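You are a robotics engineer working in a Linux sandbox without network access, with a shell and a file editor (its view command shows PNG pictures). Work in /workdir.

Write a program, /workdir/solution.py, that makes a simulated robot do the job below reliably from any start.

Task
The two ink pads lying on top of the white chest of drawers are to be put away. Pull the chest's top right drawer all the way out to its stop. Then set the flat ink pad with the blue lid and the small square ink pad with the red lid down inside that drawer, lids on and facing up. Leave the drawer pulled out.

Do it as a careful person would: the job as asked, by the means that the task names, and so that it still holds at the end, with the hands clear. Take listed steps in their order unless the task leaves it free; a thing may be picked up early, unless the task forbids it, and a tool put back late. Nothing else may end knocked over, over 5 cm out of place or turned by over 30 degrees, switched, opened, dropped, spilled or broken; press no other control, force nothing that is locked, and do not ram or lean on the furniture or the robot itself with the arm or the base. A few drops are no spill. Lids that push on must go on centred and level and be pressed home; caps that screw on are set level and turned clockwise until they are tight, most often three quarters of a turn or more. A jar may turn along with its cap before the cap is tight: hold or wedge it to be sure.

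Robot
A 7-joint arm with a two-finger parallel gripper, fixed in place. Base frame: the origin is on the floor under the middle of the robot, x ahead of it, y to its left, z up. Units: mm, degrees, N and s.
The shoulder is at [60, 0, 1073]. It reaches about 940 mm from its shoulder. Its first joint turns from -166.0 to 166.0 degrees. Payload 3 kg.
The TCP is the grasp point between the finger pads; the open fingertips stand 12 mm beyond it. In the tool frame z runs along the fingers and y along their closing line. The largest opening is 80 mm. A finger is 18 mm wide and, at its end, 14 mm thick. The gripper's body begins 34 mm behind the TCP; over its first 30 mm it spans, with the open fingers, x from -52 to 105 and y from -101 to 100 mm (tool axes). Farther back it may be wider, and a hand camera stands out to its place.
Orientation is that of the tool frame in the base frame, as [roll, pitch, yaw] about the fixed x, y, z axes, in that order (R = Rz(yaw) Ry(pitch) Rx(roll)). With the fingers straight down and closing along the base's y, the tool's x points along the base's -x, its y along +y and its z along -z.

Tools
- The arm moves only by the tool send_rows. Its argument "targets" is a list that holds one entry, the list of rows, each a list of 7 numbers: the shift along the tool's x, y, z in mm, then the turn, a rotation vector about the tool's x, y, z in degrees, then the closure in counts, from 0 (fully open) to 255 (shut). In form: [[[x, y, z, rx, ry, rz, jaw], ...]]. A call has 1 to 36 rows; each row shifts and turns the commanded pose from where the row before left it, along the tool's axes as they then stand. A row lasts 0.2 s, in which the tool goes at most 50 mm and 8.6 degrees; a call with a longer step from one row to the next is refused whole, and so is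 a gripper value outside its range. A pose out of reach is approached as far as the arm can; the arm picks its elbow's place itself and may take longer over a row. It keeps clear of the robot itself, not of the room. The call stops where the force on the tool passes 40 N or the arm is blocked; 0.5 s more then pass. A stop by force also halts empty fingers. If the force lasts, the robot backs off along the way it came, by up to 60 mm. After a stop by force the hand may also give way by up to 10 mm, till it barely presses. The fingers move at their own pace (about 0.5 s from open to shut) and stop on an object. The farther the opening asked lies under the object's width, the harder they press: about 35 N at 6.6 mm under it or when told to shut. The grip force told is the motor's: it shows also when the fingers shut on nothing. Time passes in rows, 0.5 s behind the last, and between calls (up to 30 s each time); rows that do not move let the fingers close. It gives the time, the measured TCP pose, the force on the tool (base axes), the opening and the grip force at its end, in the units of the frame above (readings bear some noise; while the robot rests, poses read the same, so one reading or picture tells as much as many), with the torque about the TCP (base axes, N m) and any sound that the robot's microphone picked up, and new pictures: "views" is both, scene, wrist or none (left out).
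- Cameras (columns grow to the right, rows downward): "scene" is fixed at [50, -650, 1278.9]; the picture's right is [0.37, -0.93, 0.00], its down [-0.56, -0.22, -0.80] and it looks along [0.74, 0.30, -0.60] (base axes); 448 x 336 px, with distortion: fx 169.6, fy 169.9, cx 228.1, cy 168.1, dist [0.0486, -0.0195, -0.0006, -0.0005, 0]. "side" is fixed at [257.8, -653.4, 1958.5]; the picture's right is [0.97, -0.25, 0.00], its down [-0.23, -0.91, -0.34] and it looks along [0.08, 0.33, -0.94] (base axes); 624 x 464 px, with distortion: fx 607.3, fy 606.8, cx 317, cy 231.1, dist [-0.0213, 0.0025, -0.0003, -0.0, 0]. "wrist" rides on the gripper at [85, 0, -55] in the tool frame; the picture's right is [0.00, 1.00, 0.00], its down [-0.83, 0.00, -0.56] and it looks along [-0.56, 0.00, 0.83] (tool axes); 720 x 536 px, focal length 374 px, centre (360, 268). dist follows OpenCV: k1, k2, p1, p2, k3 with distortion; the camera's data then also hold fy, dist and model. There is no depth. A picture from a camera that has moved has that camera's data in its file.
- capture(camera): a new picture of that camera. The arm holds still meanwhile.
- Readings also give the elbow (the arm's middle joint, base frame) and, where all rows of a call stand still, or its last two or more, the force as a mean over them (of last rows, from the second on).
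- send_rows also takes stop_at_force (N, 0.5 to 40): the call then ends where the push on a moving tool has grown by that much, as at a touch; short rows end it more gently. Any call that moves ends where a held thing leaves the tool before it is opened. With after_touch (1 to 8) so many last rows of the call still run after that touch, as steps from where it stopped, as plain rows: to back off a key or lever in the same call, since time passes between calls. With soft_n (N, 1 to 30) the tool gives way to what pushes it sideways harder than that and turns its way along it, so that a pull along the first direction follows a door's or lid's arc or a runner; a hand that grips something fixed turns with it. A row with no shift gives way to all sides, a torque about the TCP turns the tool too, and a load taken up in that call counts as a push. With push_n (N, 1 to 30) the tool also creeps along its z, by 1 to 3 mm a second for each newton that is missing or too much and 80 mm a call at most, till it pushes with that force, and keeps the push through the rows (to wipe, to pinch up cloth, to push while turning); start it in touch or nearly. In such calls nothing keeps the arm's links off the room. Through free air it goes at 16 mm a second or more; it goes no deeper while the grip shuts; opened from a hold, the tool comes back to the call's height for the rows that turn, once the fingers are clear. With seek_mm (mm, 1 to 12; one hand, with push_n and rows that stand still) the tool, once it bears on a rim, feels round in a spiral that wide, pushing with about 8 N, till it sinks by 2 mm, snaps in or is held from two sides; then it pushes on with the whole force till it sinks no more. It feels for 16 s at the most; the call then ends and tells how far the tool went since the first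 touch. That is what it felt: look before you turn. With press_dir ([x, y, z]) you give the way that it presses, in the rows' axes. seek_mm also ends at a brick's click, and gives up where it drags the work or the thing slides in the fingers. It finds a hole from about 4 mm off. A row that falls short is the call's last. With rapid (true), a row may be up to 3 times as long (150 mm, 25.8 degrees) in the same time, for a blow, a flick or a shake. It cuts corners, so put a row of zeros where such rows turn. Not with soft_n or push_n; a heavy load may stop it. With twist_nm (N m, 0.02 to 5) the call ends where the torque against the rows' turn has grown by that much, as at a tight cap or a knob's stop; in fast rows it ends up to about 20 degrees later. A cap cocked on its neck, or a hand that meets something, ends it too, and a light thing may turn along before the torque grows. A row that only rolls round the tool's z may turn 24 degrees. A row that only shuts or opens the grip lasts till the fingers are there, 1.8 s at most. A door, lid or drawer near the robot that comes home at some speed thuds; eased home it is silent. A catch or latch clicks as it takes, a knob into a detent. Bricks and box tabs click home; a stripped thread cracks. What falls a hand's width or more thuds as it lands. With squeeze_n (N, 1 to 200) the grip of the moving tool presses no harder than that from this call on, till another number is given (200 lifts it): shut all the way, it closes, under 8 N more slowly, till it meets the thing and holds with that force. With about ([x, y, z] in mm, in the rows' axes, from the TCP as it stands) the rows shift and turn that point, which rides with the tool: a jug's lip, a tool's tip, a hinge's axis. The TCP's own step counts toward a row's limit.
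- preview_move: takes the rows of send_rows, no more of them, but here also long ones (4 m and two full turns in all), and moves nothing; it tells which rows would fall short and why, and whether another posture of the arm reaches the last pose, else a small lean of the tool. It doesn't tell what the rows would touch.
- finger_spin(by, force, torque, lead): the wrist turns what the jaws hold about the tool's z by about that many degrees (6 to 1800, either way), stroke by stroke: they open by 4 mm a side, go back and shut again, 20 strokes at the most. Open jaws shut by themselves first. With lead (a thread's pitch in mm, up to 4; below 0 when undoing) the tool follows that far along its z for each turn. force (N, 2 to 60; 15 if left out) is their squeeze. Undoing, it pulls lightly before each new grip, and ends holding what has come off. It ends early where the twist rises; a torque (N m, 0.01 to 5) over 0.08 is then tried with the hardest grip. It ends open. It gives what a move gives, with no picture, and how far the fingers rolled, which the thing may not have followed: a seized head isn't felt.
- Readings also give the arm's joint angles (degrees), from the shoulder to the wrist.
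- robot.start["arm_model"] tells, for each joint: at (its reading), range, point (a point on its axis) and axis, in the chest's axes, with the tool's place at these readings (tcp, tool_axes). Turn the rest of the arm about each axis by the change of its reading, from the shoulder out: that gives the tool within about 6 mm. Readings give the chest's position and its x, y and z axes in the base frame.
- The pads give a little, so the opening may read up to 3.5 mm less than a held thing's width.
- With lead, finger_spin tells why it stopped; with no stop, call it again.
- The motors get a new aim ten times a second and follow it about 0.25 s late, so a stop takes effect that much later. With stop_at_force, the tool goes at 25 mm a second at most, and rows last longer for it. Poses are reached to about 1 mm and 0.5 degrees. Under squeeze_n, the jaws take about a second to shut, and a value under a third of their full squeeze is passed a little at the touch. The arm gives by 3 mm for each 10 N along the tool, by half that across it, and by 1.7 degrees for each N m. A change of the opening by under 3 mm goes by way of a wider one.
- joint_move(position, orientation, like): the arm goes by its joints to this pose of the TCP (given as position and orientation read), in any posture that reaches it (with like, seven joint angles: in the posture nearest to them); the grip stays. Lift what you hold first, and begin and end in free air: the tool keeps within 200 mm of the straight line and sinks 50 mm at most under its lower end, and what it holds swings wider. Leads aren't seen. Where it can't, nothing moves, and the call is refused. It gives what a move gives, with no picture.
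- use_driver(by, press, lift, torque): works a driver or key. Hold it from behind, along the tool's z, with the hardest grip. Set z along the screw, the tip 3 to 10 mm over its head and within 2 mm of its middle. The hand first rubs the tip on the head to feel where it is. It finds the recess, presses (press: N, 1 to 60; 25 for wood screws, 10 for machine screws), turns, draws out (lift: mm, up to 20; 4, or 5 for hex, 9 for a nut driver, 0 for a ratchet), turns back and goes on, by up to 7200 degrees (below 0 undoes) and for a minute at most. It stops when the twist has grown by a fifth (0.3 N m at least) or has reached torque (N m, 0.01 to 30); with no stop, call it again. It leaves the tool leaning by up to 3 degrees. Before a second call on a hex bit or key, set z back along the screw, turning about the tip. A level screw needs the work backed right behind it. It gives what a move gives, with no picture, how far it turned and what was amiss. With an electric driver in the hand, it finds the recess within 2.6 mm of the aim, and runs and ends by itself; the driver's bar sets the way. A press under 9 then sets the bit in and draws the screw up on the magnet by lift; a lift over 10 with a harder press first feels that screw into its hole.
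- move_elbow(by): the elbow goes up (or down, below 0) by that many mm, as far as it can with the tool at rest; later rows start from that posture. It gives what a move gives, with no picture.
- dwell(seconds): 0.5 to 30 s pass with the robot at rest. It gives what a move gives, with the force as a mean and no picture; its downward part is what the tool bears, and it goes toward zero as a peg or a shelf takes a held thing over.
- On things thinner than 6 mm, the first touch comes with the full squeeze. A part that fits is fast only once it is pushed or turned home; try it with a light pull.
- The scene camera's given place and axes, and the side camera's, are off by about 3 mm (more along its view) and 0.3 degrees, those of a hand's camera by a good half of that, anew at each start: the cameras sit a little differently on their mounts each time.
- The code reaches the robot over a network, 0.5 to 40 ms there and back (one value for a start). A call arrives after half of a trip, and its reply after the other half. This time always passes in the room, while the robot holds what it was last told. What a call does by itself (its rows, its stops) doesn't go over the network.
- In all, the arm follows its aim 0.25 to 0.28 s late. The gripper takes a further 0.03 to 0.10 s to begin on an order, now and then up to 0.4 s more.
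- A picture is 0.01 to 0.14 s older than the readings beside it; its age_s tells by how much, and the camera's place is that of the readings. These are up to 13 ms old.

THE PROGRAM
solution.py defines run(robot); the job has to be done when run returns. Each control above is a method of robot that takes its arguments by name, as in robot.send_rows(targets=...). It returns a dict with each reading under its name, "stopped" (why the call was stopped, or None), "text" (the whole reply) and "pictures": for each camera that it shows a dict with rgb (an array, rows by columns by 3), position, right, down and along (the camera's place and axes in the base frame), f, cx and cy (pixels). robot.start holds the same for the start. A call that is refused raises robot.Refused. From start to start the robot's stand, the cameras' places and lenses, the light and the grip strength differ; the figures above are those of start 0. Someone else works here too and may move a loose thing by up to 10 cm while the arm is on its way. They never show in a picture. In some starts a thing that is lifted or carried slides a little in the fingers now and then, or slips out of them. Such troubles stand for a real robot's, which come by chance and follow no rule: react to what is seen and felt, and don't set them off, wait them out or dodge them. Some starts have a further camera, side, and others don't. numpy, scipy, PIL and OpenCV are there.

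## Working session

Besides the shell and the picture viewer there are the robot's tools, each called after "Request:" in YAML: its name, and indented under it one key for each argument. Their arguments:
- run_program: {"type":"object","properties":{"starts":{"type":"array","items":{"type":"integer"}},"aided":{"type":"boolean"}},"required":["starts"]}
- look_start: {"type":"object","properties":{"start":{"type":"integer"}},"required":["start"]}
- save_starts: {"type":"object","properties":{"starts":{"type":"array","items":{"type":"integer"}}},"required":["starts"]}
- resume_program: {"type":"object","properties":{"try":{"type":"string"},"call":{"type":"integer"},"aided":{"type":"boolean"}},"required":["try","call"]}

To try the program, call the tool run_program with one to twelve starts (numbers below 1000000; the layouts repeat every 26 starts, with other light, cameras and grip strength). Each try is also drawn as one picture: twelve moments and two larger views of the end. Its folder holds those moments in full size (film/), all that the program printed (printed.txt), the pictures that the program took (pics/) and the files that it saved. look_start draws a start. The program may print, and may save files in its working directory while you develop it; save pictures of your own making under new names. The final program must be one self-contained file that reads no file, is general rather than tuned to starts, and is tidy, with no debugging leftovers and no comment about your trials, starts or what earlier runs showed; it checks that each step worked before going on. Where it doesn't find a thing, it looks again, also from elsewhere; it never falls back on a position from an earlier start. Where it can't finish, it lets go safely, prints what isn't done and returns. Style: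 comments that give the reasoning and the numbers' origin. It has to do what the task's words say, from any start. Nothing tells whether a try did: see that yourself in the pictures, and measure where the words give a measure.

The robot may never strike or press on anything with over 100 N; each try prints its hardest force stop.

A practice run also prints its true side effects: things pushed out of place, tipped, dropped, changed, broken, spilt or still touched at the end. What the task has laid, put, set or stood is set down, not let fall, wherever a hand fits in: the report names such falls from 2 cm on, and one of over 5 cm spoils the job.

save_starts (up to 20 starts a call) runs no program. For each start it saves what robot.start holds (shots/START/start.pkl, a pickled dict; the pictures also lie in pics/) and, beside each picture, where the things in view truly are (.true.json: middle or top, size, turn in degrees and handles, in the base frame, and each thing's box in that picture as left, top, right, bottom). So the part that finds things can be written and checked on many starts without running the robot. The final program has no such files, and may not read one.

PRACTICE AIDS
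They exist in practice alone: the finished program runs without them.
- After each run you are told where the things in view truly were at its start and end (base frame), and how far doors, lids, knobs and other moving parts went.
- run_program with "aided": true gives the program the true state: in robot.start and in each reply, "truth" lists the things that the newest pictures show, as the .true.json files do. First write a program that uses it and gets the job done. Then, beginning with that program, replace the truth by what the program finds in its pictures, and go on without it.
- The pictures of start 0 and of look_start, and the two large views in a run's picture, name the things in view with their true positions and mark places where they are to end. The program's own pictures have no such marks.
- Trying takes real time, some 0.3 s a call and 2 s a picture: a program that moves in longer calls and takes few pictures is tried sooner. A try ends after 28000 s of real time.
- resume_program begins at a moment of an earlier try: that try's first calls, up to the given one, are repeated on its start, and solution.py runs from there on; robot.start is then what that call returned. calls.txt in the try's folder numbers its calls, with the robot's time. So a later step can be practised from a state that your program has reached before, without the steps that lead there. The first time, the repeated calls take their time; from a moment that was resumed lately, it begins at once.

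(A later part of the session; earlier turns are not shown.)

```bash
cd /workdir; ls; wc -l src/*.py; cat src/a_head.py src/b_view.py
```

```text
dev
pics
runs
shots
solution.py
src
start0
   95 src/a_head.py
  138 src/b_view.py
  150 src/c_see.py
  103 src/d_plan.py
  131 src/e_arm.py
  408 src/f_job.py
 1025 total
"""Put the two ink pads from the top of the chest of drawers into its top right drawer.

1. Find the chest by the outline of its white top and set up a frame on it.
2. Pull the drawer a third of the way by its handle.  A hand on the handle would run into the
   robot's own base further on, so the fingers then draw the front panel to the stop from above.
3. For each pad: look, slide it nearer if the upright hand cannot reach it, pick it up, set it
   down by touch on free drawer floor, and press its lid home.
4. Look again at the drawer and both pads, and mend what is not right.

Units are mm, degrees and N.  Places are given in the chest's frame (u, v, z): u points out of
the chest's front, v to the right of someone facing it, z up from the floor.  u = 0 is the front
edge of the top and v = 0 the middle of the right-hand drawers.
"""
from collections import namedtuple
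from functools import partial

import cv2
import numpy as np
from scipy.optimize import least_squares
from scipy.sparse import diags
from scipy.sparse.csgraph import dijkstra
from scipy.spatial.transform import Rotation

UP = np.array([0.0, 0.0, 1.0])

# The furniture, measured in hand-camera pictures taken from several known poses.
TOP_Z = 860.0                        # height of the chest's top
TOP_LEFT, TOP_RIGHT = -566.0, 194.0  # v of the top's side edges
TOP_DEPTH = 430.0
HANDLE = np.array([24.5, 0.0, 751.0])  # middle of the shut drawer's bar
BAR_THICKNESS = 12.0
PANEL_Z = 837.0                      # upper edge of the drawer's front panel
PANEL_INNER, PANEL_OUTER = -33.0, -14.0  # u of its two faces with the drawer shut
PANEL_HALF_WIDTH = 186.0
FRONT_WALL = -46.0                   # u of the box's inner front wall with the drawer shut
BOX_HALF_WIDTH = 138.0               # inside
RIM_Z, FLOOR_Z = 800.0, 699.0

# The hand, from the robot's description (tool axes, from the TCP).
FINGER_TIP, FINGER_HALF_WIDTH, FINGER_THICKNESS = 12.0, 9.0, 14.0
MAX_OPENING = 80.0
HAND_HALF_SPAN, HAND_BACK, HAND_CAMERA = 101.0, 52.0, 105.0
SHOULDER = np.array([60.0, 0.0, 1073.0])
REACH = 795.0                        # of the upright hand, level from the shoulder (807 at most)
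WRIST_RANGE = (-100.0, 205.0)        # the last joint's range, with some left for the elbow's swing

# The pads, measured like the furniture.  Hue limits are degrees on the colour circle.  The
# fingers open to `opening` round a pad and take it `offset` from its middle, toward the camera:
# that keeps the back of the hand off the drawer's front wall.
Pad = namedtuple("Pad", "name length width hue hue_spread opening offset")
BLUE = Pad("blue ink pad", 94.0, 68.0, 215.0, 20.0, 80.0, 8.0)
RED = Pad("red ink pad", 38.0, 38.0, 357.0, 13.0, 54.0, 0.0)
PAD_HEIGHT, LID_HEIGHT, CORNER_RADIUS = 20.0, 12.0, 6.0
GRIP_DEPTH = 6.5                     # TCP under the lid's top: the tips clear the surface by 1.5
CLEAR_Z = TOP_Z + 70.0               # the fingertips pass 25 over the things lying on the top


class Failure(Exception):
    """A step that could not be done or made good."""


class Lost(Failure):
    """A thing that no view shows, so that trying again is of no use."""


def turn_z(degrees):
    return Rotation.from_euler("z", degrees, degrees=True).as_matrix()


def heading_of(vector):
    return float(np.degrees(np.arctan2(vector[1], vector[0])))


def tool_axes(reply):
    return Rotation.from_euler("xyz", reply["orientation"], degrees=True).as_matrix()


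class Frame:
    """A level frame standing on the floor: its origin and heading in the base frame."""

    def __init__(self, origin=(0.0, 0.0), heading=0.0):
        self.origin = np.array([origin[0], origin[1], 0.0])
        self.heading = heading
        self.axes = turn_z(heading)

    def to_base(self, point):
        return self.origin + np.asarray(point, float) @ self.axes.T

    def from_base(self, point):
        return (np.asarray(point, float) - self.origin) @ self.axes

    def moved(self, du, dv, turn=0.0):
        return Frame(self.to_base([du, dv, 0.0]), self.heading + turn)


# ---------------------------------------------------------------------------------- pictures

class View:
    """One picture with its camera.  In a hand-camera picture the fingers are masked out."""

    def __init__(self, reply, camera, mount=None):
        data = reply["pictures"][camera]
        self.rgb = np.ascontiguousarray(data["rgb"])
        self.position = np.array(data["position"], float)
        self.axes = np.array([data["right"], data["down"], data["along"]], float)
        self.focal = np.array([data["f"], data.get("fy", data["f"])])
        # OpenCV puts a pixel's middle at whole numbers, the camera data at halves.
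        self.centre = np.array([data["cx"], data["cy"]]) - 0.5
        self.distortion = data.get("dist")
        self.clear = np.ones(self.rgb.shape[:2], np.uint8)
        if camera == "wrist":
            if mount is not None:
                self.position = reply["position"] + tool_axes(reply) @ mount
            self._mask_fingers(reply)

    def _mask_fingers(self, reply):
        axes = tool_axes(reply)
        # Sections (z, half width, from y, to y) round a finger, which thickens toward the hand.
        sections = [(13, 10, -0.5, 15), (-10, 11, -0.5, 17), (-38, 13, 2, 32)]
        for side in (-1, 1):
            points = [(x, side * (reply["opening"] / 2 + y), z)
                      for z, half, *span in sections for x in (-half, half) for y in span]
            pixels = self.project(reply["position"] + np.array(points) @ axes.T)
            cv2.fillConvexPoly(self.clear, cv2.convexHull(pixels.astype(np.int32)), 0)

    def project(self, points):
        """Pixels of base-frame points; those far outside the lens's field go far outside."""
        local = (points - self.position) @ self.axes.T
        depth = np.maximum(local[..., 2], 1e-3)
        x, y = (np.clip(local[..., i] / depth, -2, 2) for i in (0, 1))
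        if self.distortion is not None:
            k1, k2, p1, p2, k3 = self.distortion
            r2 = np.minimum(x * x + y * y, 3.0)
            gain = 1 + r2 * (k1 + r2 * (k2 + r2 * k3))
            x, y = (x * gain + 2 * p1 * x * y + p2 * (r2 + 2 * x * x),
                    y * gain + 2 * p2 * x * y + p1 * (r2 + 2 * y * y))
        pixels = np.stack([x, y], -1) * self.focal + self.centre
        return np.where(local[..., 2:] > 1e-3, pixels, -1e3)

    def plan(self, image, frame, us, vs, z):
        """`image` redrawn on the level z (rows us, columns vs), and where that is in sight."""
        u, v = np.meshgrid(us, vs, indexing="ij")
        pixels = self.project(frame.to_base(np.stack([u, v, np.full(u.shape, z)], -1)))
        pixels = pixels.astype(np.float32)
        seen = cv2.remap(self.clear.astype(np.float32), pixels, None, cv2.INTER_LINEAR) > 0.99
        return cv2.remap(image.astype(np.float32), pixels, None, cv2.INTER_LINEAR), seen

    def whiteness(self):
        """The darkest colour channel, with the picture's white things at about 1."""
        darkest = self.rgb.min(axis=2).astype(np.float32)
        return darkest / max(np.percentile(darkest[self.clear > 0], 95), 1.0)

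    def hsv(self):
        """Hue (degrees), saturation and value (0 to 1), with the grain smoothed."""
        smooth = cv2.GaussianBlur(self.rgb.astype(np.float32) / 255, (0, 0), 0.7)
        return cv2.split(cv2.cvtColor(smooth, cv2.COLOR_RGB2HSV))


def measure_mount(reply):
    """Where the hand camera really sits in the tool frame, from the open fingertips, or None.

    The given place is off by some millimetres, mostly along the view.  The black tips are a
    known distance apart, so their distance in the picture gives the depth.
    """
    view = View(reply, "wrist")
    # Outline of the right tip in pixels from its middle, which is 4.5 mm outside the opening.
    outline = np.array([(-28, -51), (12, -51), (41, 2), (36, 3), (14, 44), (-19, 44), (-28, 18),
                        (-26, 10), (-35, 1), (-38, -15), (-35, -31), (-30, -36), (-32, -44)])
    half_gap, middle_z = reply["opening"] / 2 + 4.5, 1.0
    shade = np.log(np.clip(view.rgb.max(axis=2), 30, 130).astype(np.float32))
    found = []
    for side in (-1, 1):
        inside = np.zeros((121, 121), np.uint8)
        cv2.fillPoly(inside, [(outline * (side, 1) + 60).astype(np.int32)], 1)
        inner, outer = (op(inside, np.ones((11, 11))) != inside for op in (cv2.erode, cv2.dilate))
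        template = (outer / outer.sum() - inner / inner.sum()).astype(np.float32)
        expected = reply["position"] + tool_axes(reply) @ (0, side * half_gap, middle_z)
        left, top = np.round(view.project(expected)).astype(int) - 85
        match = cv2.matchTemplate(shade[top:top + 171, left:left + 171], template, cv2.TM_CCORR)
        _, contrast, _, (x, y) = cv2.minMaxLoc(cv2.GaussianBlur(match, (0, 0), 1.5))
        if contrast < 0.3:
            return None
        found.append((left + x + 60, top + y + 60))
    left, right = (np.array(found) - view.centre) / view.focal
    if abs(left[1] - right[1]) > 0.015:
        return None
    to_middle = np.append((left + right) / 2, 1.0) * 2 * half_gap / (right[0] - left[0])
    return (0, 0, middle_z) - to_middle @ view.axes @ tool_axes(reply)


def fall_across(white, seen, axis, gap):
    """How much whiteness falls over +-gap cells along an axis; 0 where that is not in sight."""
    both = np.roll(seen, gap, axis) & np.roll(seen, -gap, axis)
    return np.where(both, np.roll(white, gap, axis) - np.roll(white, -gap, axis), 0.0)


def search_chest(views):
    """The chest's frame to about 2 cm: where the outline of a white top fits all views best."""
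    cell = 5.0
    room = np.arange(-1700, 1700, cell)
    plans = []
    for view in views:
        white, seen = view.plan(cv2.GaussianBlur(view.whiteness(), (0, 0), 1.0),
                                Frame(), room, room, TOP_Z)
        plans.append(np.dstack([white, seen]).astype(np.float32))
    # The front faces the robot from within about an arm's length.
    us, vs = np.arange(-1400, -350, cell), np.arange(-900, 900, cell)
    grid = np.stack(np.meshgrid(us, vs, [0.0], indexing="ij"), -1)[:, :, 0]
    width, side = int((TOP_RIGHT - TOP_LEFT) / cell), int(0.7 * TOP_DEPTH / cell)
    summing = dict(normalize=False, borderType=cv2.BORDER_CONSTANT)
    best, best_score = None, -np.inf
    for heading in range(0, 360, 3):
        frame = Frame(heading=heading)
        cells = ((frame.to_base(grid)[..., 1::-1] - room[0]) / cell).astype(np.float32)
        front, across = np.zeros((2, len(us), len(vs)))
        for plan in plans:
            white, seen = cv2.split(cv2.remap(plan, cells, None, cv2.INTER_LINEAR))
            seen = seen > 0.99
            seen[[0, 1, -2, -1]] = seen[:, [0, 1, -2, -1]] = False
            # Edges count only beside something white, and all clear ones count alike.
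            bright = cv2.dilate(np.clip((white - 0.65) * 4, 0, 1), np.ones((5, 5)))
            front += np.clip(fall_across(white, seen, 0, 2), -0.2, 0.2) * bright
            across += np.clip(fall_across(white, seen, 1, 2), -0.2, 0.2) * bright
        # Each cell stands for the top's front right corner.
        sides = cv2.boxFilter(across, -1, (1, side), anchor=(0, side - 1), **summing)
        score = cv2.boxFilter(front, -1, (width, 1), anchor=(width - 1, 0), **summing) + sides
        score[:, width:] -= sides[:, :-width]
        row, column = np.unravel_index(score.argmax(), score.shape)
        if score[row, column] > best_score:
            best, best_score = frame.moved(us[row], vs[column] - TOP_RIGHT), score[row, column]
    return best
```

```bash
cd /workdir; cat src/c_see.py src/d_plan.py
```

```text
def trace_edge(view, frame, along):
    """The top's edge that runs near u = 0 of `frame`, as the line u = offset + slope * v.

    Returns (offset, slope), or None where less than a third of the stretch shows that line.
    """
    across = np.arange(-40, 40, 0.5)
    white, seen = view.plan(view.whiteness(), frame, across, along, TOP_Z)
    seen[:6] = seen[-6:] = False
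    white = cv2.GaussianBlur(white, (1, 0), sigmaX=0, sigmaY=2)
    fall = fall_across(white, seen, 0, 5) * (np.roll(white, 8, 0) > 0.65)
    found = fall.max(axis=0) > 0.08
    u, v = across[fall.argmax(axis=0)][found], along[found]
    if len(v) < len(along) / 3:
        return None
    # The median of the slopes between far-apart points is not swayed by things on the edge.
    half = len(v) // 2
    slope = np.median((u[-half:] - u[:half]) / (v[-half:] - v[:half]))
    on_line = np.abs(u - slope * v - np.median(u - slope * v)) < 2.0
    if on_line.sum() < len(along) / 3:
        return None
    slope, offset = np.polyfit(v[on_line], u[on_line], 1)
    return offset, slope


def align_front(view, frame):
    """`frame` moved onto the top's front edge as this view shows it, or None."""
    for _ in range(2):
        line = trace_edge(view, frame, np.arange(TOP_LEFT + 10, TOP_RIGHT - 10, 4.0))
        if line is None:
            return None
        frame = frame.moved(line[0], 0.0, -np.degrees(np.arctan(line[1])))
    return frame


def align_side(view, frame):
    """`frame` moved along the front until the top's right edge fits this view, or None."""
    along = np.arange(10, 200, 2.0)
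    line = trace_edge(view, frame.moved(0.0, TOP_RIGHT, 90.0), along)
    if line is None or abs(line[1]) > 0.05:
        return None
    return frame.moved(0.0, line[0] + line[1] * along.mean())


def drawer_travel(view, frame):
    """How far the drawer is out, from the white upper edge of its front panel; None if unseen."""
    us, vs = np.arange(-10, 450, 0.5), np.arange(15 - PANEL_HALF_WIDTH, PANEL_HALF_WIDTH - 15, 3.0)
    white, seen = view.plan(view.whiteness(), frame, us, vs, PANEL_Z)
    seen[:6] = seen[-6:] = False
    thickness = int(2 * (PANEL_OUTER - PANEL_INNER))
    whole = seen & np.roll(seen, thickness + 5, 0) & np.roll(seen, -5, 0)
    fall = fall_across(white, seen, 0, 5)
    rise = -np.roll(fall, thickness, 0)
    # The strip is brighter than what lies on either side of it over three quarters of its
    # length at least, which tells it from the shiny but shorter handles.
    strip = np.clip(fall, -0.3, 0.3) + np.clip(rise, -0.3, 0.3) + 0.3 * fall
    strip[(rise < 0.02) | (fall < 0.05) | (np.roll(white, thickness // 2, 0) < 0.6)] = 0.0
    score = np.array([np.percentile(row[ok], 25) if ok.sum() > len(vs) / 3 else 0.0
                      for row, ok in zip(strip, whole)])
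    if score.max() < 0.2:
        return None
    return float(us[score > 0.97 * score.max()].mean() - PANEL_OUTER)


# A lid's pose: the middle of its upper face and its axes (columns: length, width, normal).
Lid = namedtuple("Lid", "top axes")


def lid_outline(pad):
    """Points round a lid with rounded corners and a bevel, from the middle of its upper face."""
    angles = np.radians(np.arange(0, 360, 15) + 7.5)
    ring = np.stack([np.cos(angles), np.sin(angles)], -1)
    corners = np.sign(ring) * (np.array([pad.length, pad.width]) / 2 - CORNER_RADIUS)
    levels = [(0.0, 2.5), (-0.7, 0.7), (-2.5, 0.0), (-LID_HEIGHT, 0.0)]
    return np.vstack([np.c_[corners + (CORNER_RADIUS - inset) * ring, np.full(len(ring), z)]
                      for z, inset in levels])


def lid_blobs(view, pad):
    """The outlines (pixels) of the patches that have this pad's lid colour, largest first."""
    hue, saturation, value = view.hsv()
    chroma = saturation * value
    like = (np.abs((hue - pad.hue + 180) % 360 - 180) < pad.hue_spread) & (view.clear > 0)
    strong = (like & (saturation > 0.45) & (chroma > 0.1)).astype(np.uint8)
    # The lid's shaded sides have about half the chroma of its upper face and belong to it.
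    nearby = cv2.dilate(cv2.blur(chroma * strong, (3, 3)), np.ones((31, 31)))
    mask = like & (saturation > 0.25) & (nearby > 0.1) & (chroma > 0.3 * nearby)
    mask = cv2.morphologyEx(mask.astype(np.uint8), cv2.MORPH_OPEN, np.ones((3, 3)))
    contours = cv2.findContours(mask, cv2.RETR_EXTERNAL, cv2.CHAIN_APPROX_NONE)[0]
    contours = sorted(contours, key=cv2.contourArea, reverse=True)[:5]
    return [contour[:, 0] for contour in contours if cv2.contourArea(contour) > 150]


def fit_lid(view, frame, pad, blob, guess, free):
    """Move the lid `guess` until its silhouette fits `blob`; returns it and the misfit in mm.

    `free` lists what may change: 0 to 2 shift along the lid's axes, 3 to 5 turn about them.
    Silhouettes are compared by how far they reach in 48 directions, leaving out those in
    which a finger or the picture's border cuts the blob off.
    """
    angles = np.radians(np.arange(0, 360, 7.5))
    directions = np.stack([np.cos(angles), np.sin(angles)])
    reach = blob @ directions
    uncut = cv2.erode(view.clear, np.ones((7, 7)), borderType=cv2.BORDER_CONSTANT, borderValue=0)
    ends = blob[reach.argmax(axis=0)]
    usable = uncut[ends[:, 1], ends[:, 0]] > 0
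    if usable.sum() < 24:
        return guess, np.inf
    reach = reach.max(axis=0)[usable] + 0.3      # outline pixels lie just inside the border
    outline = lid_outline(pad)
    mm_per_pixel = (frame.to_base(guess.top) - view.position) @ view.axes[2] / view.focal[0]

    def posed(values):
        change = np.zeros(6)
        change[free] = values
        turn = Rotation.from_rotvec(change[3:], degrees=True).as_matrix()
        return Lid(guess.top + guess.axes @ change[:3], guess.axes @ turn)

    def misfit(values):
        lid = posed(values)
        pixels = view.project(frame.to_base(lid.top + outline @ lid.axes.T))
        return ((pixels @ directions[:, usable]).max(axis=0) - reach) * mm_per_pixel

    result = least_squares(misfit, np.zeros(len(free)), loss="soft_l1", f_scale=0.7, max_nfev=40)
    return posed(result.x), float(np.mean(np.abs(result.fun)))


def find_lid(view, frame, pad, level):
    """The lid of this pad, facing up on the surface at `level` or on a low thing; else None."""
    best, best_misfit = None, 1.3
    z = level + PAD_HEIGHT
    for blob in lid_blobs(view, pad):
        rays = np.c_[(blob - view.centre) / view.focal, np.ones(len(blob))] @ view.axes
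        if rays[:, 2].max() > -0.2:
            continue
        points = frame.from_base(view.position + rays * ((z - view.position[2]) / rays[:, 2:]))
        (u, v), (a, b), angle = cv2.minAreaRect(points[:, :2].astype(np.float32))
        if not 0.45 < a * b / (pad.length * pad.width) < 2.5:
            continue
        # The height follows from the size in the picture, to about 4 % of the distance.
        doubt = 0.04 * (view.position[2] - z)
        for quarter in (0, 90):
            guess = Lid(np.array([u, v, z]), turn_z(angle + quarter))
            lid, misfit = fit_lid(view, frame, pad, blob, guess, [0, 1, 2, 5])
            if abs(lid.top[2] - z) < doubt:
                lid, misfit = fit_lid(view, frame, pad, blob, guess, [0, 1, 5])
            if misfit < best_misfit and -doubt < lid.top[2] - z < 35:
                best, best_misfit = lid, misfit
    return best


# ---------------------------------------------------------------------------------- planning

# Maps cover the front of the top and the open drawer: rows are u, columns are v.
CELL = 2.0
MAP_US, MAP_VS = np.arange(-300, 340, CELL), np.arange(TOP_LEFT, TOP_RIGHT, CELL)
MAP = np.stack(np.meshgrid(MAP_US, MAP_VS, indexing="ij"), -1)
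MAP_U, MAP_V = MAP[..., 0], MAP[..., 1]


def cell_of(point):
    return np.unravel_index(np.linalg.norm(MAP - point[:2], axis=-1).argmin(), MAP_U.shape)


def covered(offsets, heading, half_length, half_width):
    """Which of these offsets (u, v) lie in a rectangle whose length runs along `heading`."""
    local = np.abs(offsets @ turn_z(heading)[:2, :2])
    return (local[..., 0] <= half_length) & (local[..., 1] <= half_width)


def under_pad(offsets, pad, heading, margin=0.0):
    return covered(offsets, heading, pad.length / 2 + margin, pad.width / 2 + margin)


def under_fingers(offsets, pad, heading):
    offsets, inner = offsets - pad.offset * turn_z(heading)[:2, 0], pad.opening / 2
    return (covered(offsets, heading, FINGER_HALF_WIDTH, inner + FINGER_THICKNESS)
            & ~covered(offsets, heading, FINGER_HALF_WIDTH, inner))


def see_clutter(view, frame, level, surface):
    """Map of the coloured or very dark things on a white or grey `surface` (a mask)."""
    rgb, seen = view.plan(cv2.blur(view.rgb, (3, 3)), frame, MAP_US, MAP_VS, level + 15)
    seen &= surface
    if seen.sum() < 100:
        return np.zeros(seen.shape, bool)
    # The bare surface is the half with the least colour; it gives the camera's colour cast.
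    colour = rgb.min(axis=2) / (rgb.max(axis=2) + 1)
    bare = np.median(rgb[seen & (colour >= np.median(colour[seen]))], axis=0)
    rgb /= np.maximum(bare, 1)
    return seen & ((rgb.min(axis=2) < 0.75 * rgb.max(axis=2)) | (rgb.max(axis=2) < 0.25))


def crowding(clutter, footprint, pad, heading, blur):
    """For every cell, the area (mm^2) of clutter under a footprint centred there.

    The clutter is blurred by `blur` mm, so that coming close to it costs something too.
    """
    span = np.arange(-66, 67, CELL)
    kernel = footprint(np.stack(np.meshgrid(span, span, indexing="ij"), -1), pad, heading)
    blurred = cv2.GaussianBlur(clutter.astype(np.float32), (0, 0), blur / CELL)
    return np.maximum(cv2.filter2D(blurred, -1, kernel.astype(np.float32)), 0) * CELL ** 2


def cheapest_ways(cost, start):
    """Summed cost per mm from the cell `start` to every cell, and each cell's forerunner."""
    columns = cost.shape[1]
    steps = {1: 1.0, columns: 1.0, columns - 1: 2 ** 0.5, columns + 1: 2 ** 0.5}
    flat = cost.ravel()
    graph = diags([(flat[:-k] + flat[k:]) / 2 * length * CELL for k, length in steps.items()],
                  list(steps), format="csr")
    total, before = dijkstra(graph, directed=False, return_predecessors=True,
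                             indices=np.ravel_multi_index(start, cost.shape))
    return total.reshape(cost.shape), before


def wrist_turn(point, heading, shoulder):
    """The hand's heading counted from the way to the shoulder: about minus the last joint."""
    return (heading - heading_of(shoulder - point) + 135) % 360 - 135


def plan_grasp(pad, lid, clutter, allowed, hand_fits, shoulder):
    """The heading to take a pad with, and the way to slide it first (empty if there is no need).

    `allowed` tells where the pad's middle may be, hand_fits(heading, margin) where the hand can
    take it.  Costs are counted in mm of sliding.
    """
    yaw, here = heading_of(lid.axes[:, 0]), cell_of(lid.top)
    clutter = clutter & ~under_pad(MAP - lid.top[:2], pad, yaw, margin=5.0)
    in_the_way = crowding(clutter, under_pad, pad, yaw, 2.0)
    sliding, before = cheapest_ways(1 + in_the_way / 10 + 100 * ~allowed, here)
    best = (np.inf, None, None)
    for heading in yaw + np.arange(0, 360, 90 if pad.length == pad.width else 180):
        turn = wrist_turn(lid.top, heading, shoulder)
        if not WRIST_RANGE[0] < turn < WRIST_RANGE[1]:
            continue
        # A slide costs 60 to begin with, and has to end well inside the hand's range.
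        cost = np.where(allowed & hand_fits(heading, 6.0), 60 + sliding + in_the_way / 2, np.inf)
        cost[here] = 0.0 if hand_fits(heading, 0.0)[here] else np.inf
        cost += 3 * crowding(clutter, under_fingers, pad, heading, 2.0) + abs(turn - 180) / 20
        if cost.min() < best[0]:
            best = (cost.min(), heading, cost.argmin())
    _, heading, cell = best
    if heading is None:
        raise Failure(f"there is no place where the hand can take the {pad.name}")
    way = [cell]
    while before[way[-1]] >= 0:
        way.append(before[way[-1]])
    if len(way) == 1:
        return heading, []
    corners = cv2.approxPolyDP(MAP.reshape(-1, 2)[way[::-1]].astype(np.float32), 3.0, False)
    return heading, list(corners[1:, 0])
```

```bash
cd /workdir; cat src/e_arm.py
```

```text
# ---------------------------------------------------------------------------------- the arm

def pointing_down(heading, lean=0.0):
    """Tool axes with x toward `heading` and the fingers down, swung that way by `lean`."""
    swing = Rotation.from_euler("y", -lean, degrees=True).as_matrix()
    return turn_z(heading) @ swing @ np.diag([1.0, -1.0, -1.0])


class Arm:
    """The robot's controls, with poses given in `frame`."""

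    def __init__(self, robot):
        self.robot, self.reply = robot, robot.start
        self.frame = Frame()
        self.mount = measure_mount(robot.start)
        self.jaw = 0
        self.lid_loose = False   # a lid pops as it comes loose and snaps as it goes home

    @property
    def point(self):
        return self.frame.from_base(self.reply["position"])

    @property
    def axes(self):
        return self.frame.axes.T @ tool_axes(self.reply)

    @property
    def shoulder(self):
        return self.frame.from_base(SHOULDER)

    @property
    def opening(self):
        return self.reply["opening"]

    @property
    def holding(self):
        return self.reply["finger_force"] > 5 and self.opening > 5

    def _send(self, rows, **options):
        """Returns why the rows were stopped, or None."""
        self.reply = self.robot.send_rows(targets=[rows], **options)
        heard = str(self.reply.get("heard"))
        if "pop" in heard or "snap" in heard:
            self.lid_loose = heard.rfind("pop") > heard.rfind("snap")
        return self.reply["stopped"]

    def _rest(self, rows=1, **options):
        return self._send([[0] * 6 + [self.jaw]] * rows, **options)

    def look(self):
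        self._rest(views="wrist")
        return View(self.reply, "wrist", self.mount)

    def _rows(self, point, axes, step):
        """Rows for a straight line.  The hand turns the way round that its last joint allows."""
        ends = [(self.point, self.axes), (point, self.axes if axes is None else axes)]
        headings = [heading_of(self.shoulder - p) + wrist_turn(p, heading_of(a[:, 0]), self.shoulder)
                    for p, a in ends]
        turn = headings[1] - headings[0]
        first, last = (turn_z(-heading) @ a for heading, (_, a) in zip(headings, ends))
        swing = Rotation.from_matrix(first.T @ last).as_rotvec(degrees=True)
        shift = point - self.point
        count = int(max(np.linalg.norm(shift) / step, (abs(turn) + np.linalg.norm(swing)) / 8)) + 1
        poses = [turn_z(headings[0] + turn * t) @ first
                 @ Rotation.from_rotvec(swing * t, degrees=True).as_matrix()
                 for t in np.linspace(0, 1, count + 1)]
        return [[*(a.T @ shift / count).tolist(),
                 *Rotation.from_matrix(a.T @ b).as_rotvec(degrees=True).tolist(), self.jaw]
                for a, b in zip(poses, poses[1:])]

    def _go(self, point, axes, step, **options):
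        """Send the rows for a straight line; returns why they were stopped, or None."""
        rows = self._rows(np.asarray(point, float), axes, step)
        for first in range(0, len(rows), 36):
            if self._send(rows[first:first + 36], **options):
                return self.reply["stopped"]
        return None

    def move(self, point, axes=None, step=40.0, within=6.0):
        """Go through free air, correcting for the arm's sag until it is `within` that many mm."""
        axes = self.axes if axes is None else axes
        for _ in range(3):
            stopped = self._go(point, axes, step)
            if stopped:
                raise Failure(f"a move was stopped: {stopped}")
            miss = np.linalg.norm(self.point - point)
            if miss < within:
                break
        if miss > 15.0:
            raise Failure("a pose was out of reach")

    def lift(self, height):
        if self.point[2] < height:
            self.move([*self.point[:2], height], step=25.0)

    def feel(self, point, force, step=3.0):
        """Go slowly toward `point`; tells whether the hand met something on the way."""
        return bool(self._go(point, None, step, stop_at_force=force))

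    def press(self, force, shift=(0.0, 0.0)):
        """Keep pressing down with this force, at rest or while going by `shift` (u, v)."""
        options = dict(push_n=force, press_dir=(self.axes.T @ -UP).tolist())
        if np.any(shift):
            stopped = self._go(self.point + [*shift, 0.0], None, 4.0, **options)
        else:
            stopped = self._rest(4, **options)
        if stopped:
            raise Failure(f"pressing was stopped: {stopped}")

    def grip(self, opening):
        self.jaw = round(255 * (1 - opening / MAX_OPENING))
        if self._rest():         # a jolt halts the fingers on their way
            self._rest()

    def raise_elbow(self):
        """Bring the elbow back into the upright plane through shoulder and hand.

        Left alone it creeps sideways from move to move, until joints run into their limits.
        """
        joints = self.reply["joint angles"]
        if abs(joints[2]) < 20:
            return
        position = self.reply["position"]
        like = [heading_of(position - SHOULDER), 0, 0, joints[3], 0, *joints[5:]]
        try:
            self.reply = self.robot.joint_move(position=position, like=like,
                                               orientation=self.reply["orientation"])
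        except self.robot.Refused:
            self.reply = self.robot.move_elbow(by=300)
```

```bash
cd /workdir; cat src/f_job.py
```

```text
# ---------------------------------------------------------------------------------- the job

# The hand's body stays this far off the drawer's walls: twice what sight and arm are off by.
WALL_GAP = 8.0
# Down to this height of the TCP the hand's body (34 behind it) is clear of the box's rim.
ABOVE_BOX_Z = RIM_Z - 20.0
# A lid snaps home under 12 N.  Under 5 N a fingertip holds on a lid better than the pad below.
PRESS_HOME, PRESS_TO_SLIDE = 12.0, 5.0


def level_under(point):
    return TOP_Z if point[0] < 0 else FLOOR_Z


class Job:
    def __init__(self, robot):
        self.arm = Arm(robot)
        self.travel = 0.0        # how far the drawer is out
        self.last_seen = {}      # pad -> the middle of its lid
        self.bumps = []          # maps of where the fingers met something unseen

    # The chest and its drawer

    def find_chest(self):
        """Give the arm the chest's frame: roughly from all cameras, then finely from near by."""
        arm = self.arm
        views = [View(arm.reply, camera, arm.mount) for camera in arm.reply["pictures"]]
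        middle = [-TOP_DEPTH / 2, (TOP_LEFT + TOP_RIGHT) / 2, TOP_Z]
        # Only the hand turns until the chest is found, as a wall may be near.  Its camera looks
        # against the tool's x.
        headings = [heading_of(arm.point - search_chest(views).to_base(middle))]
        headings += [heading_of(SHOULDER - arm.point) + turn for turn in (-60, 0, 60, 130, 190)]
        for heading in headings:
            arm.move(arm.point, pointing_down(heading))
            views.append(arm.look())
            frame = align_front(views[-1], search_chest(views))
            if frame:
                break
        else:
            raise Failure("the chest of drawers was not found")
        arm.frame = frame
        self.survey()
        for point in ([60, 20, 1050], [100, 90, 1080], [60, -60, 1120]):
            arm.move(point, pointing_down(0))
            view = arm.look()
            frame = align_front(view, arm.frame)
            frame = frame and align_side(view, frame)
            if frame:
                arm.frame = frame
                return
        raise Failure("the corner of the chest's top was not seen")

    def survey(self):
        """Look over the whole top and note where the pads lie."""
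        arm = self.arm
        arm.lift(CLEAR_Z)
        arm.move([150, (TOP_LEFT + TOP_RIGHT) / 2, 1170], pointing_down(0))
        view = arm.look()
        if not self.travel:
            arm.frame = align_front(view, arm.frame) or arm.frame
        for pad in (BLUE, RED):
            self.spot_lid(view, pad, TOP_Z)

    def see_drawer(self):
        """A view of the drawer over its whole travel, and the travel that it shows (or None)."""
        self.arm.lift(CLEAR_Z)
        self.arm.move([210, 0, 1040], pointing_down(0, 13))
        self.arm.raise_elbow()
        view = self.arm.look()
        return view, drawer_travel(view, self.arm.frame)

    def open_drawer(self):
        at_stop = False
        for _ in range(7):
            # The panel of the shut drawer is hidden under the top.
            seen = self.see_drawer()[1]
            if at_stop and (seen is None or seen > self.travel - 6):
                return
            self.travel = self.travel if seen is None else seen
            try:
                if self.travel < 125:
                    self.pull_handle()
                else:
                    at_stop = self.pull_panel()
            except Failure as trouble:
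                print(f"Pulling the drawer again: {trouble}.")
        raise Failure("the drawer did not come out to its stop")

    def pull_handle(self):
        """Draw the drawer out by its bar until the hand fits between the top and the panel."""
        arm = self.arm
        # The jaws close from above and below.  The hand comes 30 degrees from the side away
        # from the shoulder and 10 from above, which leaves the wrist room in front of the base.
        side = 1 if arm.shoulder[1] < 0 else -1
        level = turn_z(30 * side) @ [[0, 0, -1], [-side, 0, 0], [0, side, 0]]
        axes = Rotation.from_euler("y", -10, degrees=True).as_matrix() @ level
        bar, along = HANDLE + [self.travel, 0, 0], axes[:, 2]
        arm.grip(MAX_OPENING)
        arm.move([bar[0] + 120, 0, 950], pointing_down(0))
        arm.move([bar[0] + 90, 30 * side, 900], axes)
        arm.move(bar - 50 * along, axes, within=2.0)
        try:
            if arm.feel(bar + 2 * along, 8, step=5.0):
                raise Failure("the fingers met something before the handle")
            arm.grip(BAR_THICKNESS + 8)      # in two steps, so as not to strike the bar
            arm.grip(0)
            if abs(arm.opening - BAR_THICKNESS) > 4:
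                raise Failure("the fingers missed the handle")
            start = arm.point
            arm.feel(start + [140 - self.travel, 0, 0], 30, step=5.0)
            self.travel += arm.point[0] - start[0]
        finally:
            arm.grip(MAX_OPENING)
            arm.move(arm.point - 35 * along, step=20.0)
            arm.move([arm.point[0] + 10, 20 * side, 950])

    def pull_panel(self):
        """Hook the shut fingers behind the panel and pull; tells whether the stop was felt."""
        arm = self.arm
        # Leaning the fingers toward the robot keeps the wrist away from the shoulder.
        axes = pointing_down(0, 12)
        tip = (axes @ [FINGER_HALF_WIDTH, 0, FINGER_TIP])[0]
        depth = PANEL_Z - 12                 # the fingertips stay above the rim of the box
        u = self.travel + PANEL_INNER - tip - 10
        arm.grip(0)
        arm.move([u, 0, PANEL_Z + 55], axes, within=2.0)
        if arm.feel([u, 0, depth], 5, step=5.0):
            raise Failure("the fingers met something behind the panel")
        # The runners take 10 N at most.  A real stop holds in the same place a second time.
        at_stop = False
        for _ in range(4):
            held = arm.feel([TOP_DEPTH + PANEL_INNER - 40, 0, depth], 20, step=8.0)
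            before, self.travel = self.travel, arm.point[0] + tip - PANEL_INNER
            arm.move(arm.point - [10, 0, 0])
            at_stop = held and self.travel < before + 3
            if at_stop or not held:
                break
        arm.grip(MAX_OPENING)
        return at_stop

    # Where pads and hand may be

    def surface(self, level, margin):
        """Map of the top, or of the drawer's floor in front of it, `margin` in from the edges."""
        if level == TOP_Z:
            us, vs = (-TOP_DEPTH, 0.0), (TOP_LEFT, TOP_RIGHT)
        else:
            us, vs = (0.0, self.travel + FRONT_WALL), (-BOX_HALF_WIDTH, BOX_HALF_WIDTH)
        return ((us[0] + margin <= MAP_U) & (MAP_U <= us[1] - margin)
                & (vs[0] + margin <= MAP_V) & (MAP_V <= vs[1] - margin))

    def clutter(self, view, level):
        return see_clutter(view, self.arm.frame, level, self.surface(level, 4.0))

    def hand_fits(self, pad, level, heading, margin):
        """Map of where the pad's middle may be for the upright hand to hold it so."""
        axes = turn_z(heading)[:2, :2]
        tcp = MAP + pad.offset * axes[:, 0]
        corners = [axes @ (x, y) for x in (-HAND_BACK, HAND_CAMERA)
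                   for y in (-HAND_HALF_SPAN, HAND_HALF_SPAN)]
        low, high = tcp + np.min(corners, axis=0), tcp + np.max(corners, axis=0)
        if level == TOP_Z:
            reached = np.linalg.norm(tcp - self.arm.shoulder[:2], axis=-1) < REACH - margin
            return reached & (low[..., 1] > TOP_LEFT + margin)
        # The hand is down in the box then, and its camera has to clear the top's edge.
        side = BOX_HALF_WIDTH - WALL_GAP - margin
        front = self.travel + FRONT_WALL - WALL_GAP - margin
        return ((low[..., 0] > 30) & (high[..., 0] < front)
                & (low[..., 1] > -side) & (high[..., 1] < side))

    def within_box(self, point):
        """The place nearest to `point` where the hand fits in the drawer with heading 180."""
        side = BOX_HALF_WIDTH - WALL_GAP - HAND_HALF_SPAN - 4
        front = self.travel + FRONT_WALL - WALL_GAP - HAND_BACK
        return np.clip(point, [30 + HAND_CAMERA, -side, FLOOR_Z], [front, side, np.inf])

    def choose_spot(self, pad, side):
        """The place on the drawer's floor with most room for the pad and the opening fingers.

        The hand needs the drawer's length behind it for its camera (heading 180).  Among equal
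        places the one farthest to `side` is taken, which leaves room for the other pad.
        """
        view = self.see_drawer()[0]
        taken = self.clutter(view, FLOOR_Z) | ~self.surface(FLOOR_Z, 0.0)
        lid = find_lid(view, self.arm.frame, pad, FLOOR_Z)
        if lid:
            taken &= ~under_pad(MAP - lid.top[:2], pad, heading_of(lid.axes[:, 0]), margin=8.0)
        cost = sum(crowding(taken, shape, pad, 180.0, 5.0) for shape in (under_pad, under_fingers))
        cost = np.where(self.hand_fits(pad, FLOOR_Z, 180.0, 4.0), cost - side * MAP_V / 20, np.inf)
        if cost.min() > 150:
            raise Failure(f"there is no free place for the {pad.name} in the drawer")
        return MAP.reshape(-1, 2)[cost.argmin()]

    # Finding a pad

    def spot_lid(self, view, pad, level):
        """The pad's lid if this view shows it on the top or in the drawer, as `level` says."""
        lid = find_lid(view, self.arm.frame, pad, level)
        if lid is None or not self.surface(level, 0.0)[cell_of(lid.top)]:
            return None
        self.last_seen[pad] = lid.top
        return lid

    def look_down(self, point):
        """A view from above of this point of the top or the drawer."""
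        arm = self.arm
        arm.lift(CLEAR_Z)
        if level_under(point) == FLOOR_Z:
            arm.move(self.within_box([point[0] - 20, 0, CLEAR_Z]), pointing_down(180))
        else:
            # A lean of 34 degrees points the camera straight down and puts it 40 beyond the TCP.
            outward = (point - arm.shoulder)[:2]
            distance = np.linalg.norm(outward)
            tcp = arm.shoulder[:2] + outward * min(distance - 40, REACH + 40) / distance
            arm.move([*tcp, TOP_Z + 140], pointing_down(heading_of(outward), 34))
        return arm.look()

    def places_to_look(self, pad):
        """Where it was last seen, where wide views show it now, and then all along the top."""
        if pad in self.last_seen:
            yield self.last_seen.pop(pad)
        if self.spot_lid(self.see_drawer()[0], pad, FLOOR_Z) is None:
            self.survey()
        if pad in self.last_seen:
            yield self.last_seen.pop(pad)
        for v in (-100, -350, 100):
            yield np.array([-100, v, TOP_Z])

    def locate(self, pad):
        """The pad's lid and the view that shows it."""
        self.arm.lift(CLEAR_Z)
        self.arm.grip(MAX_OPENING)
        for point in self.places_to_look(pad):
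            view = self.look_down(point)
            lid = self.spot_lid(view, pad, level_under(point))
            if lid:
                return lid, view
        raise Lost(f"the {pad.name} was not found lying lid up")

    def hover(self, pad, lid, offset, axes):
        """Hold the TCP over lid.top + offset and look again, for the pad may have been moved."""
        point = lid.top + offset + 45 * UP
        if point[2] < RIM_Z:
            self.arm.move([*point[:2], CLEAR_Z], axes)
        self.arm.move([*point[:2], max(point[2], ABOVE_BOX_Z)], axes, within=3.0)
        now = self.spot_lid(self.arm.look(), pad, level_under(lid.top))
        if now is None or np.linalg.norm(now.top - lid.top) > 8:
            raise Failure(f"the {pad.name} is no longer where it was")
        return now

    # Handling a pad

    def touch_lid(self, pad, goal):
        """Come down until a fingertip rests on the lid, which should be with the TCP at `goal`."""
        arm = self.arm
        arm.move([*goal[:2], max(goal[2] + 12, ABOVE_BOX_Z)], step=20.0, within=1.5)
        if not arm.feel(goal - 7 * UP, 3) or arm.point[2] > goal[2] + 7:
            raise Failure(f"the lid of the {pad.name} was not felt where it was seen")

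    def slide(self, pad, lid, way):
        """On the top, press the lid home and draw the pad along `way` under the shut fingers."""
        arm = self.arm
        outward = (lid.top - arm.shoulder)[:2]
        # Each degree that the fingers lean outward adds about 3 mm of reach.
        lean = np.clip((np.linalg.norm(outward) - REACH + 20) / 3, 0, 40)
        axes = pointing_down(heading_of(outward), lean)
        offset = -axes @ [-FINGER_HALF_WIDTH * min(lean / 5, 1), 0, FINGER_TIP]
        lid = self.hover(pad, lid, offset, axes)
        arm.grip(0)
        self.touch_lid(pad, lid.top + offset)
        if arm.lid_loose:
            arm.press(PRESS_HOME)
            arm.lid_loose = False
        for point in way:
            arm.press(PRESS_TO_SLIDE, point + offset[:2] - arm.point[:2])
        self.last_seen[pad] = arm.point - offset

    def pick(self, pad, lid, heading):
        arm = self.arm
        lid = self.hover(pad, lid, pad.offset * turn_z(heading)[:, 0], pointing_down(heading))
        heading += (heading_of(lid.axes[:, 0]) - heading + 45) % 90 - 45
        axes = pointing_down(heading)
        goal = lid.top + axes @ [pad.offset, 0, GRIP_DEPTH]
        arm.grip(pad.opening)
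        arm.move([*goal[:2], max(goal[2] + 26, ABOVE_BOX_Z)], axes, step=20.0, within=1.0)
        # Under the lid only 8 mm of the body show, so the tips go right down to the surface,
        # and then just clear of it, for they would jam on it in closing.
        if arm.feel(goal - 5 * UP, 3):
            if arm.point[2] > goal[2] + 3:
                self.bumps.append(under_fingers(MAP - lid.top[:2], pad, heading))
                raise Failure(f"a finger met something beside the {pad.name}")
            arm.move(arm.point + 1.5 * UP)
        arm.grip(0)
        if abs(arm.opening - pad.width + 1) > 3.5:
            raise Failure(f"the fingers did not close on the {pad.name}")
        if arm.lid_loose:
            raise Failure(f"the lid of the {pad.name} came loose in the grip")

    def slippage(self, pad):
        """How far the pad has slid in the fingers, along the tool's x and z."""
        arm = self.arm
        view = arm.look()
        gripped = Lid(arm.point - arm.axes @ [pad.offset, 0, GRIP_DEPTH], arm.axes * [1, -1, -1])
        fits = [fit_lid(view, arm.frame, pad, blob, gripped, [0, 2])
                for blob in lid_blobs(view, pad)]
        lid = min(fits + [(gripped, 2.0)], key=lambda fit: fit[1])[0]
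        return (arm.axes.T @ (lid.top - gripped.top))[[0, 2]]

    def carry(self, pad, spot):
        """Lift the pad, take it low over the top and then over the drawer, and set it down."""
        arm = self.arm
        # The pad's underside passes 20 over the things on the top.
        height = arm.point[2] + 40
        tcp = spot - [pad.offset, 0]
        arm.lift(height)
        if self.slippage(pad)[1] > 5 or arm.lid_loose:
            raise Failure(f"the {pad.name} is not firm in the fingers")
        axes = pointing_down(180)
        if level_under(arm.point) == TOP_Z:
            arm.move([min(arm.point[0], -50), tcp[1], height], axes, step=30.0)
            arm.move([*tcp, height], axes, step=30.0)
        arm.move([*tcp, ABOVE_BOX_Z], axes, step=30.0, within=1.5)
        tcp[0] += self.slippage(pad)[0]
        if not arm.feel(self.within_box([*tcp, FLOOR_Z + 8]), 3):
            raise Failure(f"the {pad.name} did not come to stand")

    def let_go(self, pad):
        """Set down whatever the hand holds right below it, and note where that leaves the pad."""
        arm = self.arm
        if arm.holding:
            arm.feel([*arm.point[:2], level_under(arm.point) + 8], 3)
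            arm.grip(max(pad.opening, min(arm.opening + 10, MAX_OPENING)))

    def press_home(self, pad, lid, shift):
        """In the drawer, press the lid home and slide the pad by up to `shift` along v."""
        arm = self.arm
        # One finger of the open hand gets farther to the side than the hand's middle can.
        finger = (MAX_OPENING + FINGER_THICKNESS) / 2
        goal = self.within_box(lid.top + [0, -np.sign(shift) * finger, FINGER_TIP])
        aside = abs(goal[1] - lid.top[1])
        if aside > finger + pad.width / 3 or abs(goal[0] - lid.top[0]) > pad.width / 3:
            return
        arm.move([*goal[:2], CLEAR_Z], pointing_down(180))
        arm.grip(np.clip(2 * aside - FINGER_THICKNESS, 0, MAX_OPENING))
        self.touch_lid(pad, goal)
        arm.press(PRESS_HOME)
        arm.lid_loose = False
        if shift:
            arm.press(PRESS_TO_SLIDE, (self.within_box(goal + [0, shift, 0]) - goal)[:2])

    def room_beside(self, pad, lid, view, side):
        """How far the pad can slide toward this side of the drawer, staying 30 off the wall."""
        yaw = heading_of(lid.axes[:, 0])
        taken = self.clutter(view, FLOOR_Z) & ~under_pad(MAP - lid.top[:2], pad, yaw, margin=10.0)
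        in_the_way = crowding(taken | ~self.surface(FLOOR_Z, 0.0), under_pad, pad, yaw, 2.0)
        free = 0.0
        while (in_the_way[cell_of(lid.top + [0, side * (free + 30), 0])] < 60
               and free < BOX_HALF_WIDTH):
            free += CELL
        return free

    def put_away(self, pad, side, make_room):
        """Look, do the one thing that is needed next, and look again, until the pad is in."""
        arm = self.arm
        spot = self.choose_spot(pad, side)
        self.bumps, pressed = [], 0
        for _ in range(16):
            try:
                lid, view = self.locate(pad)
                level = level_under(lid.top)
                if level == FLOOR_Z:
                    shift = self.room_beside(pad, lid, view, side) if make_room else 0.0
                    if pressed >= (3 if shift > 12 else 1):
                        return
                    self.press_home(pad, lid, side * shift if shift > 12 else 0.0)
                    pressed += 1
                    continue
                clutter = np.any([self.clutter(view, level), *self.bumps], axis=0)
                heading, way = plan_grasp(pad, lid, clutter, self.surface(level, 24.0),
                                          partial(self.hand_fits, pad, level), arm.shoulder)
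                if way or arm.lid_loose:
                    self.slide(pad, lid, way)
                    continue
                self.pick(pad, lid, heading)
                try:
                    self.carry(pad, spot)
                finally:
                    self.last_seen[pad] = arm.point
                if arm.holding:
                    arm.grip(pad.opening)
            except Lost:
                raise
            except Failure as trouble:
                print(f"Trying again: {trouble}.")
                self.let_go(pad)
        raise Failure(f"the {pad.name} could not be put away")


def run(robot):
    job = Job(robot)
    try:
        job.find_chest()
        job.open_drawer()
        job.put_away(BLUE, -1, True)
        job.put_away(RED, 1, False)
        job.see_drawer()
    except Failure as trouble:
        print(f"Not done: {trouble}.")
```

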